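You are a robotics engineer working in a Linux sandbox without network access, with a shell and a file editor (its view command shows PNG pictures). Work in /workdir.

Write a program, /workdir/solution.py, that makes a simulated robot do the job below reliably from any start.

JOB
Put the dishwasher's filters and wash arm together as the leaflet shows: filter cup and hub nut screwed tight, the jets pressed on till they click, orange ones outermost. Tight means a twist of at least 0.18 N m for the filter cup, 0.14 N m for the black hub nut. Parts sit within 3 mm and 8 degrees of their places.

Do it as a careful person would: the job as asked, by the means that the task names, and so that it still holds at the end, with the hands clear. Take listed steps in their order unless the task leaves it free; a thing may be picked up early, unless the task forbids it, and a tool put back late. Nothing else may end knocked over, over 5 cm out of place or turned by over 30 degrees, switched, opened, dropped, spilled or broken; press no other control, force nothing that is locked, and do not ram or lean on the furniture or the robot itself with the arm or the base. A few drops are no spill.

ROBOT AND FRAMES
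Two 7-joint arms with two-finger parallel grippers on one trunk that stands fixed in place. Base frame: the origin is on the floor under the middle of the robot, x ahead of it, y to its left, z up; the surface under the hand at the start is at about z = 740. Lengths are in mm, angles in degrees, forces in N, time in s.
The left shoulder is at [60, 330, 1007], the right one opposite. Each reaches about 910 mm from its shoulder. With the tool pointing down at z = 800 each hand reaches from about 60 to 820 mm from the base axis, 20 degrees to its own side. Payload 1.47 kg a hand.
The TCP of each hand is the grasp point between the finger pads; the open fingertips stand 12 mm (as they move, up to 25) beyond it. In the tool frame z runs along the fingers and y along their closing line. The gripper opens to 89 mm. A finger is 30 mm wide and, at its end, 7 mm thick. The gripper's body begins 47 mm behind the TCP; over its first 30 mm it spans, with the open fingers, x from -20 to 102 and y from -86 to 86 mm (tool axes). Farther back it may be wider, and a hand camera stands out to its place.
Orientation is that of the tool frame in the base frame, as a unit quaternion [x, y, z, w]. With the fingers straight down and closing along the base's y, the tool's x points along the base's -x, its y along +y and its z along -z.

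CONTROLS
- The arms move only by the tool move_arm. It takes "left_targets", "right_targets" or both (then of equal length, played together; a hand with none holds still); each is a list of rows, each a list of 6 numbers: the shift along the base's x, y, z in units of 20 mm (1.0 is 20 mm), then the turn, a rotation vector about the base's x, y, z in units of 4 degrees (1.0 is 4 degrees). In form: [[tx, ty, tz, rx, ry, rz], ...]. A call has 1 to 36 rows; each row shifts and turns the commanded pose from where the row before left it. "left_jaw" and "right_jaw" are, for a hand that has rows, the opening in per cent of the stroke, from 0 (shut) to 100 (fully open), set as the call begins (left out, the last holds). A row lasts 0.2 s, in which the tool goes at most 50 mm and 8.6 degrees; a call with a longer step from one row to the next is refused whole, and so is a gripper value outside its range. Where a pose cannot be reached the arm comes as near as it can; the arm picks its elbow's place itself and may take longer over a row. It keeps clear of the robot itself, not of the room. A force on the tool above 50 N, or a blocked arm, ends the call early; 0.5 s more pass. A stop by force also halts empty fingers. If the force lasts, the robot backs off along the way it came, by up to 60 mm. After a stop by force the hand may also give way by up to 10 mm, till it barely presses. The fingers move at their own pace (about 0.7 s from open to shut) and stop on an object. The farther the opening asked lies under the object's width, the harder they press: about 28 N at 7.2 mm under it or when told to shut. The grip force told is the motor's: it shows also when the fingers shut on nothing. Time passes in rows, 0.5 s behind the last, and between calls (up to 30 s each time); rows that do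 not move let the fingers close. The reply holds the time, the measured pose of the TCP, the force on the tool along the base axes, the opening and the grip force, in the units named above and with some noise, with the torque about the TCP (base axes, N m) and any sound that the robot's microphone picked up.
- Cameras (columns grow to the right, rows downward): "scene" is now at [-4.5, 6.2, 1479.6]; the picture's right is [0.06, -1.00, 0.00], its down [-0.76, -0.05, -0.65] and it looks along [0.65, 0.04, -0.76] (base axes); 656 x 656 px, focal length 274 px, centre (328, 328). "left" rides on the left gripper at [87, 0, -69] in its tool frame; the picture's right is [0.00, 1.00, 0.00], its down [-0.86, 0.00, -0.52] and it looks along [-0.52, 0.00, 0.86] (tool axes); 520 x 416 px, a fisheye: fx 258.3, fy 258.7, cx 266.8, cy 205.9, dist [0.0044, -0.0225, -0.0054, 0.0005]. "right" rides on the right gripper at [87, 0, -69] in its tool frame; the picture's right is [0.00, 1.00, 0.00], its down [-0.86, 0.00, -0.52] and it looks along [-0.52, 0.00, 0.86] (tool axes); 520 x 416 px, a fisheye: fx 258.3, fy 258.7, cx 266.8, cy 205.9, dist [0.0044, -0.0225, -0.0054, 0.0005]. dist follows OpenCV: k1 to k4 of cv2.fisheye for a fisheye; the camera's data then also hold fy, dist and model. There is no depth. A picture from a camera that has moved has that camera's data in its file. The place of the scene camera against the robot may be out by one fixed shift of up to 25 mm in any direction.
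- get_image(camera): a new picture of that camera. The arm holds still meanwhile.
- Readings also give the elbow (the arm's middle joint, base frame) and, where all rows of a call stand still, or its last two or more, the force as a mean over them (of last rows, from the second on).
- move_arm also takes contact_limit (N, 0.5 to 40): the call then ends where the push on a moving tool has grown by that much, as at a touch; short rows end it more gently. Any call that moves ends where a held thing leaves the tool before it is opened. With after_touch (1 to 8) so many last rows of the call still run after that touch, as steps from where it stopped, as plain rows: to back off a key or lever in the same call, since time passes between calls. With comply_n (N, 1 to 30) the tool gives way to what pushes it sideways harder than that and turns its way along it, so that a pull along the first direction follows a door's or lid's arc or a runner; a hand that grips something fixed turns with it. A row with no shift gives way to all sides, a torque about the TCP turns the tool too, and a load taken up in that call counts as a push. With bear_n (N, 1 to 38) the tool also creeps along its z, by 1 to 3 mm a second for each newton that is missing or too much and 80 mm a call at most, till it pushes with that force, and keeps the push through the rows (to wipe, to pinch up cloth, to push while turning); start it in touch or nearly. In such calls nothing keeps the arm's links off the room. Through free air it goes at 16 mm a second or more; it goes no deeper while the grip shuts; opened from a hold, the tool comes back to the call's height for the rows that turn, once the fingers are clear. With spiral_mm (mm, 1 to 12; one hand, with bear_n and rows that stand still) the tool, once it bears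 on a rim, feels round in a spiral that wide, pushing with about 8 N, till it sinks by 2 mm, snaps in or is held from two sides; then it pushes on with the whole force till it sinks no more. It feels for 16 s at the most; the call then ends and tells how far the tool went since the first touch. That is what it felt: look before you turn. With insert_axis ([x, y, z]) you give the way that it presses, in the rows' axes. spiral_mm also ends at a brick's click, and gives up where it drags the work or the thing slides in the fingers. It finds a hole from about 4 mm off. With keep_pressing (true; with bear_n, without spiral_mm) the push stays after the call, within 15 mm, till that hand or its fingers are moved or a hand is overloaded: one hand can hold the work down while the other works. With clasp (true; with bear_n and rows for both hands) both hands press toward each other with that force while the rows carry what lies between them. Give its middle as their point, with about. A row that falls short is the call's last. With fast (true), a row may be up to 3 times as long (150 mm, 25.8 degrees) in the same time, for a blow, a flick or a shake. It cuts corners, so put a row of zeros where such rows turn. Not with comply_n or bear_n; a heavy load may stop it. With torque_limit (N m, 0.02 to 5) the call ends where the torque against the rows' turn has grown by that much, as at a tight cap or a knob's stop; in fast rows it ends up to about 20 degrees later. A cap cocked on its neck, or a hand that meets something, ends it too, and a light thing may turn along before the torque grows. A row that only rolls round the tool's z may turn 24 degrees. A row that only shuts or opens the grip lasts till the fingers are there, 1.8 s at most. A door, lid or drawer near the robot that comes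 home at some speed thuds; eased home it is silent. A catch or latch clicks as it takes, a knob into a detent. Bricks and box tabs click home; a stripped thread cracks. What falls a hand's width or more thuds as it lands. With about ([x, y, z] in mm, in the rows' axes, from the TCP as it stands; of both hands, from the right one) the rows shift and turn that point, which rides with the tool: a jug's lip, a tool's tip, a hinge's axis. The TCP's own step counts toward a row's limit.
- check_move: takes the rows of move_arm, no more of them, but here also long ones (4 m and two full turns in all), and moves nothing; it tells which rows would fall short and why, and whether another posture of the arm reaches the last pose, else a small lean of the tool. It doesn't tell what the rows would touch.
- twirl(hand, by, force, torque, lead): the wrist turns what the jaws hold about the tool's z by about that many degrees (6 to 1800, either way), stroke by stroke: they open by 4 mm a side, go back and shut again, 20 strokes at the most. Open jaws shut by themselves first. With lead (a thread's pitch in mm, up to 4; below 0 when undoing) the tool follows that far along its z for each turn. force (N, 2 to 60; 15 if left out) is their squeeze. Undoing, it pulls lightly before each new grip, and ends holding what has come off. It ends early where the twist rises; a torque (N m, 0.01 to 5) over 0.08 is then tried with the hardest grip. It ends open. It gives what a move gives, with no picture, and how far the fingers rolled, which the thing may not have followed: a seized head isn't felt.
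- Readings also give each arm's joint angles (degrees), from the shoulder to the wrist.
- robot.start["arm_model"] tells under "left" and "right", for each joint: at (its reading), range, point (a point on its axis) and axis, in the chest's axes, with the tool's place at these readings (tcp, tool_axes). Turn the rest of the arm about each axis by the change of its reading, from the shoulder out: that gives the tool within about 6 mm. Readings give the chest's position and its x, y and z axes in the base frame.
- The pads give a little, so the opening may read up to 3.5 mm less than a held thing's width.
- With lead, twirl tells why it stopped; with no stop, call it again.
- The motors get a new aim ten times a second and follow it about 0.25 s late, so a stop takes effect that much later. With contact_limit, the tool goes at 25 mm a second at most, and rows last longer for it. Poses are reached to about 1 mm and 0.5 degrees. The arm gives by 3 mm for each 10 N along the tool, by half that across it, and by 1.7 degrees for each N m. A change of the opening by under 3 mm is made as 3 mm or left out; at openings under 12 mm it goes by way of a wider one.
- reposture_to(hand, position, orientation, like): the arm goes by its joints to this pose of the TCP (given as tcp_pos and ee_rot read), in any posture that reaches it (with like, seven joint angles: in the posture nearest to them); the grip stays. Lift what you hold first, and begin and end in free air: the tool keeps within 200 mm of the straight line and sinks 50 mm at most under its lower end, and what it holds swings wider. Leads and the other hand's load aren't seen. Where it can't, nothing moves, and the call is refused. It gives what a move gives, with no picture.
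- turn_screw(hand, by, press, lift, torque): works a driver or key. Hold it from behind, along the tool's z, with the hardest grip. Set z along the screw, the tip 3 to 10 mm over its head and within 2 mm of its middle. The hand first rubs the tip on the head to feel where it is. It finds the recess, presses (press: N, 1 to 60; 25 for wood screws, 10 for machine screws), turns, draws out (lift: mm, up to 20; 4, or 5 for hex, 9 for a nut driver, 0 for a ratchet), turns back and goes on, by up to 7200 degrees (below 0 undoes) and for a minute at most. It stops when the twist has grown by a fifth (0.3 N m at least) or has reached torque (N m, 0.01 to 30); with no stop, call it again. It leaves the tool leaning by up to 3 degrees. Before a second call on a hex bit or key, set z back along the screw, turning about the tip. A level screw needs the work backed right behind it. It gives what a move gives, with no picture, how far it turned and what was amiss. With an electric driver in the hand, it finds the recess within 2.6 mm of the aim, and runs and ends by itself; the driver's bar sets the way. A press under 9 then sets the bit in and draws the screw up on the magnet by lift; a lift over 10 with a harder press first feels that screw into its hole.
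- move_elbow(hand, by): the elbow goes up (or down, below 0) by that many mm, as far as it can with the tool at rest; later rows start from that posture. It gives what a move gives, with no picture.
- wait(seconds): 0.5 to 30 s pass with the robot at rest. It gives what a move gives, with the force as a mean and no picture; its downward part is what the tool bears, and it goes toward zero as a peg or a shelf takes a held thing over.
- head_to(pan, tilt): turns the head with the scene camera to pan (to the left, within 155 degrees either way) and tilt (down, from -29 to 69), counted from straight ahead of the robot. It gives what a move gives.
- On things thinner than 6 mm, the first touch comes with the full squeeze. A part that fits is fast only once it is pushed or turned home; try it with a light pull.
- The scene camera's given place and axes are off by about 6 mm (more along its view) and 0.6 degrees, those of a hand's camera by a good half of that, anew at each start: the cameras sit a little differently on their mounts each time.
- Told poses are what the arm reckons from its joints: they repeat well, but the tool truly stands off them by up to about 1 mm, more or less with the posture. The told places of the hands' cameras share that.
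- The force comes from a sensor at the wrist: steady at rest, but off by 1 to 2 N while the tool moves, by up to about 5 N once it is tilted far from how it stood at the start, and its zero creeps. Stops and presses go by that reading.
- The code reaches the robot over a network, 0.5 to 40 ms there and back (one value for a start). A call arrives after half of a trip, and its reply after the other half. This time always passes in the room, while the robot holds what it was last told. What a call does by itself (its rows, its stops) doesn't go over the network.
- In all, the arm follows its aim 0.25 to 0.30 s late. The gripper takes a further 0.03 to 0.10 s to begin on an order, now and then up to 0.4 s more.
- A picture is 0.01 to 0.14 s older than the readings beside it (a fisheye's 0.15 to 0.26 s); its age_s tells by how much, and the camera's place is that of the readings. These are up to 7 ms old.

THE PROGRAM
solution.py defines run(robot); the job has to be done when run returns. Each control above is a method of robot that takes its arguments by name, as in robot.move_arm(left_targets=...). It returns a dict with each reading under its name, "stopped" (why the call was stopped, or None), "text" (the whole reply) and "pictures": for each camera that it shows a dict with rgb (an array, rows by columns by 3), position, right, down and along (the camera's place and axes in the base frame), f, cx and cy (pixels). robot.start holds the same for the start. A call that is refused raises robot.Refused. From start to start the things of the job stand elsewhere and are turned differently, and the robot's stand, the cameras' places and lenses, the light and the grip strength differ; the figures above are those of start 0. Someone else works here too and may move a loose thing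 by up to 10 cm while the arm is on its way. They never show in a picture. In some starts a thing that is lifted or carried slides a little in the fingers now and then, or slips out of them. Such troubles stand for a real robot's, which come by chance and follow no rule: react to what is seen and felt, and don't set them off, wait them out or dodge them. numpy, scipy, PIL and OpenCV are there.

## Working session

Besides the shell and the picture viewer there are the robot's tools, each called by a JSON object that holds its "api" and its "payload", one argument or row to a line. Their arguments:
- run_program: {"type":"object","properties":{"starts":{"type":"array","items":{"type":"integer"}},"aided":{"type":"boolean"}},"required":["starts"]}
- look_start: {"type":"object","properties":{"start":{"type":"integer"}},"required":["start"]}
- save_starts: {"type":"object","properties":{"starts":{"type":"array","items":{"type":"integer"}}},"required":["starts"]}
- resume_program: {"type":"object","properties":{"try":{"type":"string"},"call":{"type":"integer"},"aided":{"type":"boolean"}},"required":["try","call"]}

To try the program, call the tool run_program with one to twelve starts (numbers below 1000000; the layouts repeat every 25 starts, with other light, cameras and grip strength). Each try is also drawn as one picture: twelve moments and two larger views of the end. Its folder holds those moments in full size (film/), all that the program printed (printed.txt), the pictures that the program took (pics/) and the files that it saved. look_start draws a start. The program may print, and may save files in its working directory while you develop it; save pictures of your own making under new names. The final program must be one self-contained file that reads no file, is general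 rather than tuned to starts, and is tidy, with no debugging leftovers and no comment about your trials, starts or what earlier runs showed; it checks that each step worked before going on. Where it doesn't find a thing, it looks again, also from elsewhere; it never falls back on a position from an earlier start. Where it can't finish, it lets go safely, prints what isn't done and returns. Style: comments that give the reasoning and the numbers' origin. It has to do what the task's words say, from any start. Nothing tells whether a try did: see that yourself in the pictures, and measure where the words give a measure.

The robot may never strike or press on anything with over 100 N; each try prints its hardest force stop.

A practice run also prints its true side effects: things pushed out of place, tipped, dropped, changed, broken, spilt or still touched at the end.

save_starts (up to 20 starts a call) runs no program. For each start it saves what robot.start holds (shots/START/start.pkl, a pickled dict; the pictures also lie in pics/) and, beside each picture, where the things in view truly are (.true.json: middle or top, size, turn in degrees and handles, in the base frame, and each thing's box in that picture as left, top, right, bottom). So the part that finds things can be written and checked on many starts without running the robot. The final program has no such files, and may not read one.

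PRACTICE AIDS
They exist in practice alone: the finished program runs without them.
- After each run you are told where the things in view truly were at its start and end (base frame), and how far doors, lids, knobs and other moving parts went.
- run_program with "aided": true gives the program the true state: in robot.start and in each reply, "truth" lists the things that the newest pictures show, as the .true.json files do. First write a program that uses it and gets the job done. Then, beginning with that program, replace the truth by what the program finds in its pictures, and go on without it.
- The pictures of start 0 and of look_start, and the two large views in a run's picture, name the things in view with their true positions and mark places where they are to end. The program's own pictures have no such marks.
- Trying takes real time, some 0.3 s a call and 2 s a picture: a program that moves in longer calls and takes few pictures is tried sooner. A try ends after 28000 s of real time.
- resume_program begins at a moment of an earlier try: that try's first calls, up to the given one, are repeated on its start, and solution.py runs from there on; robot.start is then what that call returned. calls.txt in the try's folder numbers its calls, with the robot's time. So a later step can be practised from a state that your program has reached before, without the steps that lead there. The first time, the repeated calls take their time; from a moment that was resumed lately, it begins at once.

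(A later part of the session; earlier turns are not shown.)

View /tmp/a.png

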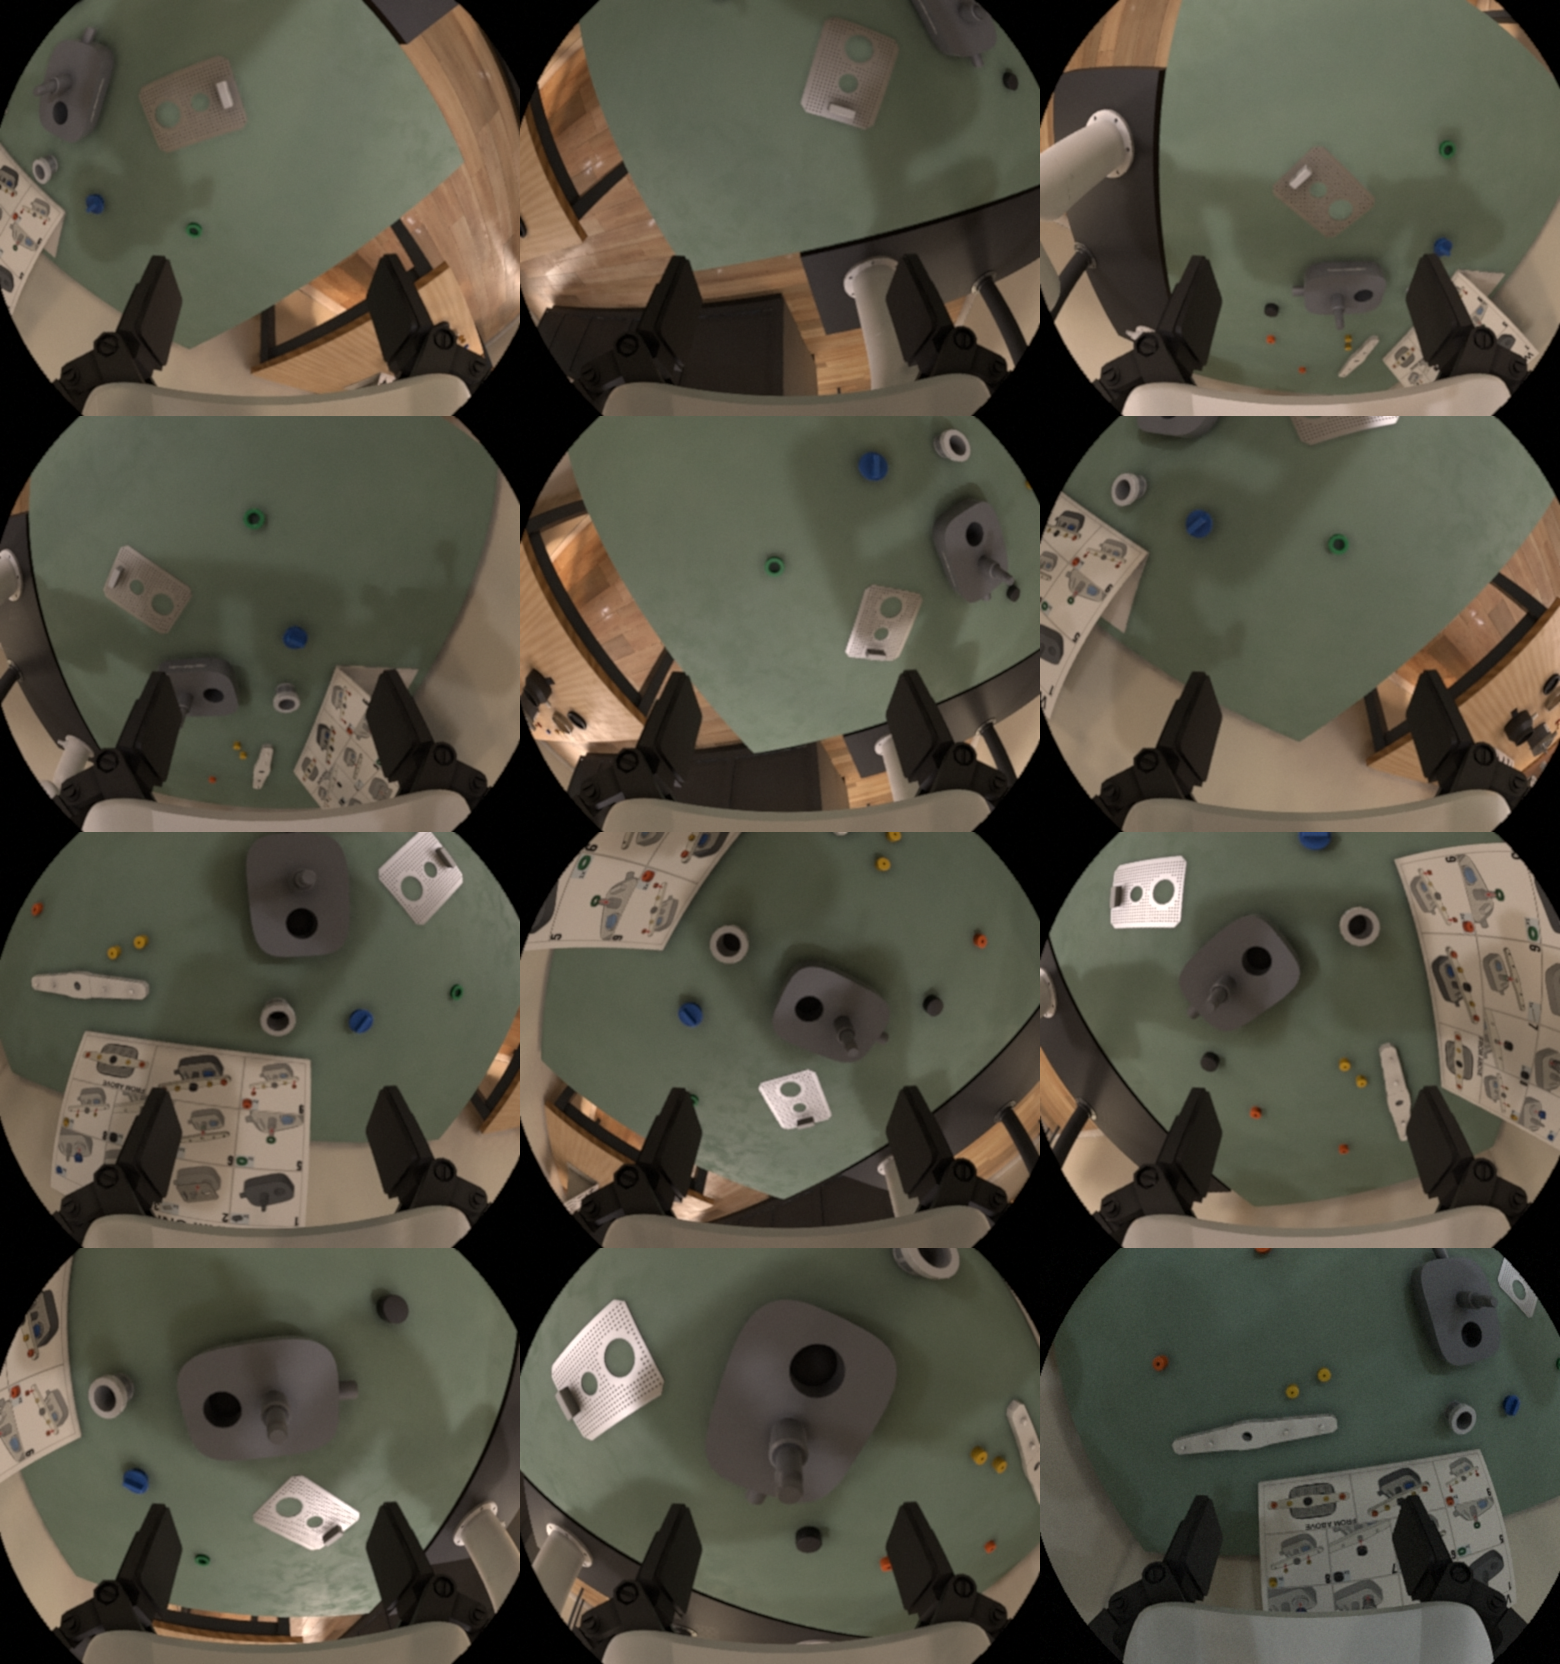

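```bash
cd /workdir; ls; ls src dev; cat src/a_geom.py; cat dev/b0.py
```

```text
dev
lay.py
pics
runs
shots
solution.py
src
start0
dev:
b0.py
base.py
data.py
geo0.py
geofit.py
sheet.py
view.py

src:
a_geom.py
"""Put the dishwasher's wash arm unit together in the leaflet's order.

Lengths are in mm, angles in degrees, forces in N; a pose is a 4x4 matrix.
"""
import itertools
import math

import cv2
import numpy as np
from numpy.linalg import inv, norm
from scipy import ndimage
from scipy.spatial.transform import Rotation

TABLE = 740.0  # height of the table top, as the task gives it


class Trouble(Exception):
    """A step did not go as planned; the text says what was seen or felt."""


# ---------------------------------------------------------------- geometry

def pose(x=0.0, y=0.0, z=0.0, yaw=0.0, pitch=0.0):
    """A frame at (x, y, z), turned about z and then about its own y."""
    c, s = math.cos(math.radians(yaw)), math.sin(math.radians(yaw))
    cp, sp = math.cos(math.radians(pitch)), math.sin(math.radians(pitch))
    return np.array([[c * cp, -s, c * sp, x], [s * cp, c, s * sp, y],
                     [-sp, 0, cp, z], [0, 0, 0, 1.0]])


def tool(x, y, z, yaw=0.0, lean=0.0):
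    """Fingers down, leaning toward the bearing `yaw`, the camera behind them."""
    return pose(x, y, z, yaw, 180 - lean)


def nudge(six):
    """The pose made of a shift and a rotation vector."""
    T = np.eye(4)
    T[:3, :3] = cv2.Rodrigues(np.radians(np.array(six[3:], float)))[0]
    T[:3, 3] = six[:3]
    return T


def step_between(A, B):
    """Shift and rotation vector, in base axes, that lead from pose A to pose B."""
    turn = Rotation.from_matrix(B[:3, :3] @ A[:3, :3].T).as_rotvec(degrees=True)
    return np.r_[B[:3, 3] - A[:3, 3], turn]


def apply(T, points):
    return np.asarray(points, float) @ T[:3, :3].T + T[:3, 3]


def raised(T, dz):
    return pose(z=dz) @ T


def yaw_of(T):
    """Read from the y axis, which stays level when a tool leans."""
    return math.degrees(math.atan2(-T[0, 1], T[1, 1]))


def tilt_of(T):
    return math.degrees(math.acos(np.clip(T[2, 2], -1, 1)))


def wrap(angle, period=360):
    return (angle + period / 2) % period - period / 2


def apart(A, B):
    """Level distance between two poses."""
    return norm(A[:2, 3] - B[:2, 3])


class Arm:
    """The joints of one arm, from the model that the robot gives at the start."""

    def __init__(self, model, chest, side):
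        self.side = side
        self.at = np.array(model["at"])
        self.limits = np.array(model["range"])
        self.points = np.array(model["point"]) + chest
        self.axes = np.array(model["axis"]) / norm(model["axis"], axis=1)[:, None]
        self.tcp = np.eye(4)
        self.tcp[:3, :3] = Rotation.from_matrix(np.transpose(model["tool_axes"])).as_matrix()
        self.tcp[:3, 3] = np.add(model["tcp"], chest)
        self.shoulder = self.points[0]

    def forward(self, joints):
        """The tool's pose, and how it changes with each joint (per radian)."""
        T, points, axes = np.eye(4), [], []
        for point, axis, turn in zip(self.points, self.axes, joints - self.at):
            points.append(apply(T, point))
            axes.append(T[:3, :3] @ axis)
            link = nudge([0, 0, 0, *(axis * turn)])
            link[:3, 3] = point - link[:3, :3] @ point
            T = T @ link
        T = T @ self.tcp
        return T, np.c_[np.cross(axes, T[:3, 3] - points), axes].T

    def bearing(self, x, y):
        return math.degrees(math.atan2(y - self.shoulder[1], x - self.shoulder[0]))

    def solve(self, T):
        bearing = self.bearing(*T[:2, 3])
        roll = self.side * (yaw_of(T) - bearing) - 180
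        joints = np.array([-self.side * bearing, 10, 0, 100, 0, 70, roll])
        free = [0, 1, 3, 4, 5, 6]
        for _ in range(14):
            now, change = self.forward(joints)
            miss = step_between(now, T)
            if norm(miss) < 0.3:
                joints[6] = wrap(joints[6])
                inside = (joints > self.limits[:, 0] + 8) & (joints < self.limits[:, 1] - 8)
                return joints if inside.all() and joints[3] > 36 else None
            turn = np.degrees(np.linalg.solve(change[:, free], np.r_[miss[:3], np.radians(miss[3:])]))
            joints[free] += turn * min(1, 30 / abs(turn).max())
        return None
```

```bash
cd /workdir; cat dev/geo0.py; cat dev/geofit.py; cat dev/view.py; cat dev/data.py
```

```text
import numpy as np, cv2, pickle, sys
from scipy.spatial.transform import Rotation as Rot
from scipy import ndimage
from scipy.optimize import least_squares
sys.path.insert(0,'/workdir/dev')
from view import *
def Rz(a): return Rot.from_euler('z',a,degrees=True).as_matrix()
def circ(x,r,n=40):
    a=np.arange(n)*2*np.pi/n; return np.stack([x+r/np.cos(np.pi/n)*np.cos(a),r/np.cos(np.pi/n)*np.sin(a)],1)
def mirror(q):
    q=np.array(q,float); h=np.vstack([q,q[::-1]*[-1,1]]); return np.vstack([h,-h])
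def sub(poly,counts):
    out=[]
    for a,b,c in zip(poly,np.roll(poly,-1,0),counts): out+= [a+(b-a)*k/c for k in range(c)]
    return np.array(out)
def box(x,a,b): return sub(mirror([(a,b)])+[x,0],[6]*4)
def superell(a,b,n,m=96):
    t=(np.arange(m))*2*np.pi/m; r=(abs(np.cos(t)/a)**n+abs(np.sin(t)/b)**n)**(-1/n); return np.stack([r*np.cos(t),r*np.sin(t)],1)
# each: init params, builder -> list of (poly,z0,z1,kind)
M={
'sump':(dict(a=78,b=60,n=4,h=44,wx=-38,wr=18.5,sx=14,r1=12,h1=74,r2=8,h2=112),lambda g:[(superell(g['a'],g['b'],g['n']),0,g['h'],'s'),(circ(g['wx'],g['wr']),0,g['h'],'h'),(circ(g['sx'],g['r1']),g['h'],g['h1'],'s'),(circ(g['sx'],g['r2']),g['h1'],g['h2'],'s')]),
'screen':(dict(a=70,b=54,c=10,h=2,wx=-38,wr=19.5,sx=14,sr=13.5),lambda g:[(sub(mirror([(g['a'],g['b']-g['c']),(g['a']-g['c'],g['b'])]),[3,30,3,24]*2),0,g['h'],'s'),(circ(g['wx'],g['wr']),0,g['h'],'h'),(circ(g['sx'],g['sr']),0,g['h'],'h'),(box(48,6,18),2,20,'o')]),
'cup':(dict(r=24,h=40,h1=27,rb=17.5,ri=15),lambda g:[(circ(0,g['r']),g['h1'],g['h'],'s'),(circ(0,g['rb']),0,g['h1'],'s'),(circ(0,g['ri']),5,g['h'],'h')]),
'strainer':(dict(r=20,h0=12,h1=15,h=29,rb=14,a=15,b=4),lambda g:[(circ(0,g['r']),g['h0'],g['h1'],'s'),(circ(0,g['rb']),0,g['h0'],'s'),(box(0,g['a'],g['b']),g['h1'],g['h'],'s')]),
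'ring':(dict(r=14,h=9,ri=8.5),lambda g:[(circ(0,g['r']),0,g['h'],'s'),(circ(0,g['ri']),0,g['h'],'h')]),
'arm':(dict(a=139,b0=6,a1=131,b1=12.5,a2=30,b2=19,a3=12,b3=22,h=14,ri=8.5),lambda g:[(sub(mirror([(g['a'],g['b0']),(g['a1'],g['b1']),(g['a2'],g['b2'])]),[3,30,1,30,3,4]*2),0,g['h'],'s2'),(sub(mirror([(g['a2'],g['b2']),(g['a3'],g['b3'])]),[5,6,5,1]*2),0,g['h'],'s'),(circ(0,g['ri']),0,g['h'],'h')]),
'nut':(dict(r=15.5,h=19),lambda g:[(circ(0,g['r']),0,g['h'],'s')]),
'yellow':(dict(r=9,h=15),lambda g:[(circ(0,g['r']),0,g['h'],'s')]),
'orange':(dict(r=11,h=15),lambda g:[(circ(0,g['r']),0,g['h'],'s')]),
}
def normals(poly):
    e=np.roll(poly,-1,0)-poly; n=np.stack([e[:,1],-e[:,0]],1); return n/np.linalg.norm(n,axis=1)[:,None]
def hit(poly,z0,z1,o,d):
    n=normals(poly); N=np.vstack([np.c_[n,np.zeros(len(n))],[[0,0,1],[0,0,-1]]]); off=np.r_[(n*poly).sum(1),z1,-z0]-0.05
    den=d@N.T; num=off-N@o
    t=num/np.where(abs(den)<1e-9,1e-9,den)
    return np.where(den<0,t,-np.inf).max(1),np.where(den>=0,t,np.inf).min(1)
def allpts(S):
    P=[];T=[]
    for poly,z0,z1,k in S:
        m=(poly+np.roll(poly,-1,0))/2; e=np.roll(poly,-1,0)-poly; e/=np.linalg.norm(e,axis=1)[:,None]
        for z in (z1,z0): P.append(np.c_[m,np.full(len(m),z)]);T.append(np.c_[e,0*e[:,0]])
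        for f in np.linspace(.15,.85,6): P.append(np.c_[poly,np.full(len(m),z0+f*(z1-z0))]);T.append(np.tile([0,0,1.],(len(m),1)))
    return np.vstack(P),np.vstack(T)
def select(S,o):
    sel=[];hole=[]
    for poly,z0,z1,k in S:
        n=normals(poly); front=((o[:2]-poly)*n).sum(1)>0; no=front&False
        if k=='h': s=[~no,no]+[no]*6
        elif k=='o': s=[no]*8
        else: s=[~front,front]+[(front!=np.roll(front,1))&(z1-z0>5)]*6
        sel+=s; hole+=[no|(k=='h')]*8
    sel=np.concatenate(sel); hole=np.concatenate(hole); P,T=allpts(S); idx=np.flatnonzero(sel); d=P[idx]-o; ok=np.ones(len(idx),bool)
    for poly,z0,z1,k in S:
        if k=='h': continue
        a,b=hit(poly,z0,z1,o,d); ok&=~((a<b)&((a<.99)|~hole[idx]))
    return idx[ok]
from geo0 import *
import glob,os
run='007_start8'
objs={'sump':('sump',461.4,-1.3,143),'screen':('screen',489,233,-106),'cup':('cup',576,366,0),'strainer':('strainer',655,44,30),'ring':('ring',752,309,0),'arm':('arm',633,-201,-88),'nut':('nut',715,-183,0),'y':('yellow',449,-183,0),'o':('orange',340,-204,0),'o2':('orange',552,-160,0)}
objs['sump']=('sump',469+9.5*.8,-7-9.5*.6,143)
views=[]
for f in sorted(glob.glob(f'/workdir/runs/{run}/[LR]_*.pkl')):
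    p,_,last=pickle.load(open(f,'rb')); n=os.path.basename(f)[:-4]; h='left' if n[0]=='L' else 'right'
    nm=n[2:].rstrip('0123456789'); seen={'armend':['arm'],'jet':['y','o','o2'],'nut':['nut','arm'],'arm':['arm','nut']}.get(nm,[nm])
    R=Rot.from_quat(last[h+'_ee_rot']).as_matrix()
    p['tcp']=np.array(last[h+'_tcp_pos']);p['R']=R
    views.append((n,h,p,seen))
print(np.round([v[2]['R'].T@(v[2]['position']-v[2]['tcp']) for v in views][::3],1))
par={}
for k,(g,_) in M.items():
    for a,v in g.items(): par[k+'.'+a]=float(v)
for k,(t,x,y,w) in objs.items(): par[k+'@x']=x;par[k+'@y']=y;par[k+'@w']=w
for h in('left','right'):
    for i in range(6): par[f'{h}#{i}']=0.
par['table']=740.
par['left#2']=4.
for a in ('f','cx','cy'): par['lens'+a]=0.
keys=list(par); x0=np.array([par[k] for k in keys],float)
LENS=len(sys.argv)>1 and 'l' in sys.argv[1]; USETCP=len(sys.argv)>1 and 't' in sys.argv[1]
def cam(q,h,p):
    C=np.stack([p['right'],p['down'],p['along']],1); c=np.array([q[f'{h}#{i}'] for i in range(6)])
    C2=C@Rot.from_rotvec(c[3:],degrees=True).as_matrix()
    pos=p['tcp']+p['R']@[86.7,0,-69.5] if USETCP else p['position']
    return dict(p,position=pos+C@c[:3],right=C2[:,0],down=C2[:,1],along=C2[:,2],f=p['f']+q['lensf'],fy=p['fy']+q['lensf'],cx=p['cx']+q['lenscx'],cy=p['cy']+q['lenscy'])
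def shapes(q): return {k:M[k][1]({a:q[k+'.'+a] for a in M[k][0]}) for k in M}
def world(q,k,P): return P@Rz(q[k+'@w']).T+[q[k+'@x'],q[k+'@y'],q['table']]
def measure(q,rng):
    S=shapes(q); out=[]
    for n,h,p,seen in views:
        c=cam(q,h,p); im=p['rgb'].astype('f'); Y=im.mean(2,keepdims=True); im=Y+3*(im-Y)
        for k in seen:
            s=S[objs[k][0]]; o=Rz(q[k+'@w']).T@(c['position']-[q[k+'@x'],q[k+'@y'],q['table']])
            idx=select(s,o); P,T=allpts(s); P=P[idx];T=T[idx]
            W=world(q,k,P); u=project(c,W); t=project(c,world(q,k,P+.1*T))-u; t/=np.linalg.norm(t,axis=1)[:,None]; nn=np.stack([t[:,1],-t[:,0]],1)
            ok=(np.hypot(*(u-[267,206]).T)<235)&(u[:,1]>10)&(u[:,1]<350)&~((u[:,1]>245)&(abs(u[:,0]-267)>75))&(np.linalg.norm(W-c['position'],axis=1)<260)
            idx,u,nn,t=idx[ok],u[ok],nn[ok],t[ok]
            if not len(idx): continue
            ss=np.arange(-rng-4,rng+4.01,.5)
            pr=0
            for w in(-1,0,1):
                m=(u[:,None]+ss[None,:,None]*nn[:,None]+w*t[:,None]).astype('f'); pr=pr+cv2.remap(im,m[...,0],m[...,1],cv2.INTER_LINEAR)/3
            g=np.linalg.norm(ndimage.gaussian_filter1d(pr,2.2,axis=1,order=1),axis=2)*2
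            j=g[:,8:-8].argmax(1)+8; r=np.arange(len(j)); a,b,d=g[r,j-1],g[r,j],g[r,j+1]
            off=ss[j]+.5*.5*(a-d)/(a-2*b+d-1e-9); good=(b>a)&(b>d)&(b>5)
            out.append((h,p,k,idx[good],(u+off[:,None]*nn)[good],nn[good],n))
    return out
def resid(x,obs,split=False):
    q=dict(zip(keys,x)); PP={k:allpts(s)[0] for k,s in shapes(q).items()}
    W={k:world(q,k,PP[objs[k][0]]) for k in objs}
    r=[((project(cam(q,h,p),W[k][idx])-uv)*nn).sum(1) for h,p,k,idx,uv,nn,n in obs]
    if split: return r
    return np.concatenate(r)
x=x0.copy()
sig=np.array([1e-3 if (k=='table' or (k.startswith('lens') and not LENS)) else (20 if '#' in k or '@' in k else 3) for k in keys])
for it,rng in enumerate((12,10,8,6,4,3,3,2,2)):
    obs=measure(dict(zip(keys,x)),rng)
    r=resid(x,obs); J=np.stack([(resid(x+np.eye(len(x))[i]*1e-3,obs)-r)/1e-3 for i in range(len(x))],1)
    sg=np.where(['.' in k and it<2 for k in keys],.02,sig); dx=0*x
    for s in (rng/2,rng/4,rng/6,rng/6):
        w=1/(1+((r+J@dx)/max(s,.4))**2)
        H=J.T@(J*w[:,None])+np.diag(1/sg**2); dx=np.linalg.solve(H,-J.T@(w*r)-(x-x0)/sg**2)
    x+=dx; r=resid(x,obs); print(it,len(r),np.median(abs(r)))
q=dict(zip(keys,x))
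print(' '.join(f'{k}={v:.2f}' for k,v in q.items()))
pickle.dump(q,open('/tmp/q.pkl','wb'))
print(' '.join(f'{o[6]}:{o[2]}:{np.median(abs(rr)):.2f}' for o,rr in zip(obs,resid(x,obs,True)) if len(rr)))
ims=[]
S=shapes(q)
for n,h,p,seen in views:
    if n not in 'L_sump2 L_sump12 L_sump14 L_screen1 L_cup1 L_strainer1 L_ring1 R_nut1 R_armend1 R_armend4 R_jet1 R_arm1'.split(): continue
    c=cam(q,h,p); k=seen[0]; half=130 if k in('sump','screen') or n=='R_arm1' else 60; z=240/half
    P0=world(q,k,np.array([[90 if 'end' in n else 0,0,50 if k=='sump' else 15]])); im=crop(c,P0,half,z); u0=project(c,P0)[0]
    s=S[objs[k][0]]; o=Rz(q[k+'@w']).T@(c['position']-[q[k+'@x'],q[k+'@y'],q['table']])
    for u in project(c,world(q,k,allpts(s)[0][select(s,o)])): cv2.circle(im,tuple(np.round((u0+half-u)*z).astype(int).tolist()),1,(255,0,255),-1)
    ims.append(im)
save('/tmp/a.png',grid(ims,4))
import numpy as np,cv2,pickle,sys
def project(p,P):
    P=np.atleast_2d(P)-p['position']
    x,y,z=P@p['right'],P@p['down'],P@p['along']
    if 'dist' in p:
        r=np.hypot(x,y)+1e-12; th=np.arctan2(r,z); k=p['dist']
        td=th*(1+k[0]*th**2+k[1]*th**4+k[2]*th**6+k[3]*th**8)
        return np.stack([p['cx']+p['f']*td*x/r,p['cy']+p['fy']*td*y/r],1)
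    return np.stack([p['cx']+p['f']*x/z,p['cy']+p['f']*y/z],1)
def ortho(p,o,ux,uy,w,h,s):
    u,v=np.meshgrid(np.arange(w)-w/2,np.arange(h)-h/2)
    P=np.array(o)+(u.reshape(-1,1)*np.array(ux)+v.reshape(-1,1)*np.array(uy))*s
    m=project(p,P).reshape(h,w,2).astype('f')
    return cv2.remap(np.ascontiguousarray(p['rgb']),m[...,0],m[...,1],cv2.INTER_CUBIC)
def save(n,im): cv2.imwrite(n,im[...,::-1])
def load(run,n): return pickle.load(open(f'/workdir/runs/{run}/{n}.pkl','rb'))[0]
def crop(p,P,half=80,z=3,gain=1.3):
    u,v=project(p,P)[0]
    M=np.array([[-1/z,0,u+half],[0,-1/z,v+half]])
    im=cv2.warpAffine(p['rgb'],M,(int(2*half*z),int(2*half*z)),flags=cv2.INTER_CUBIC|cv2.WARP_INVERSE_MAP)
    return np.clip(im*gain,0,255).astype('u1')
def grid(ims,n):
    ims=list(ims)
    while len(ims)%n: ims.append(np.zeros_like(ims[0]))
    return np.vstack([np.hstack(ims[i:i+n]) for i in range(0,len(ims),n)])
import pickle,glob,numpy as np
def load(s):
    return pickle.load(open(glob.glob(f'/workdir/runs/01[89]_start{s}/data.pkl')[0],'rb'))
```

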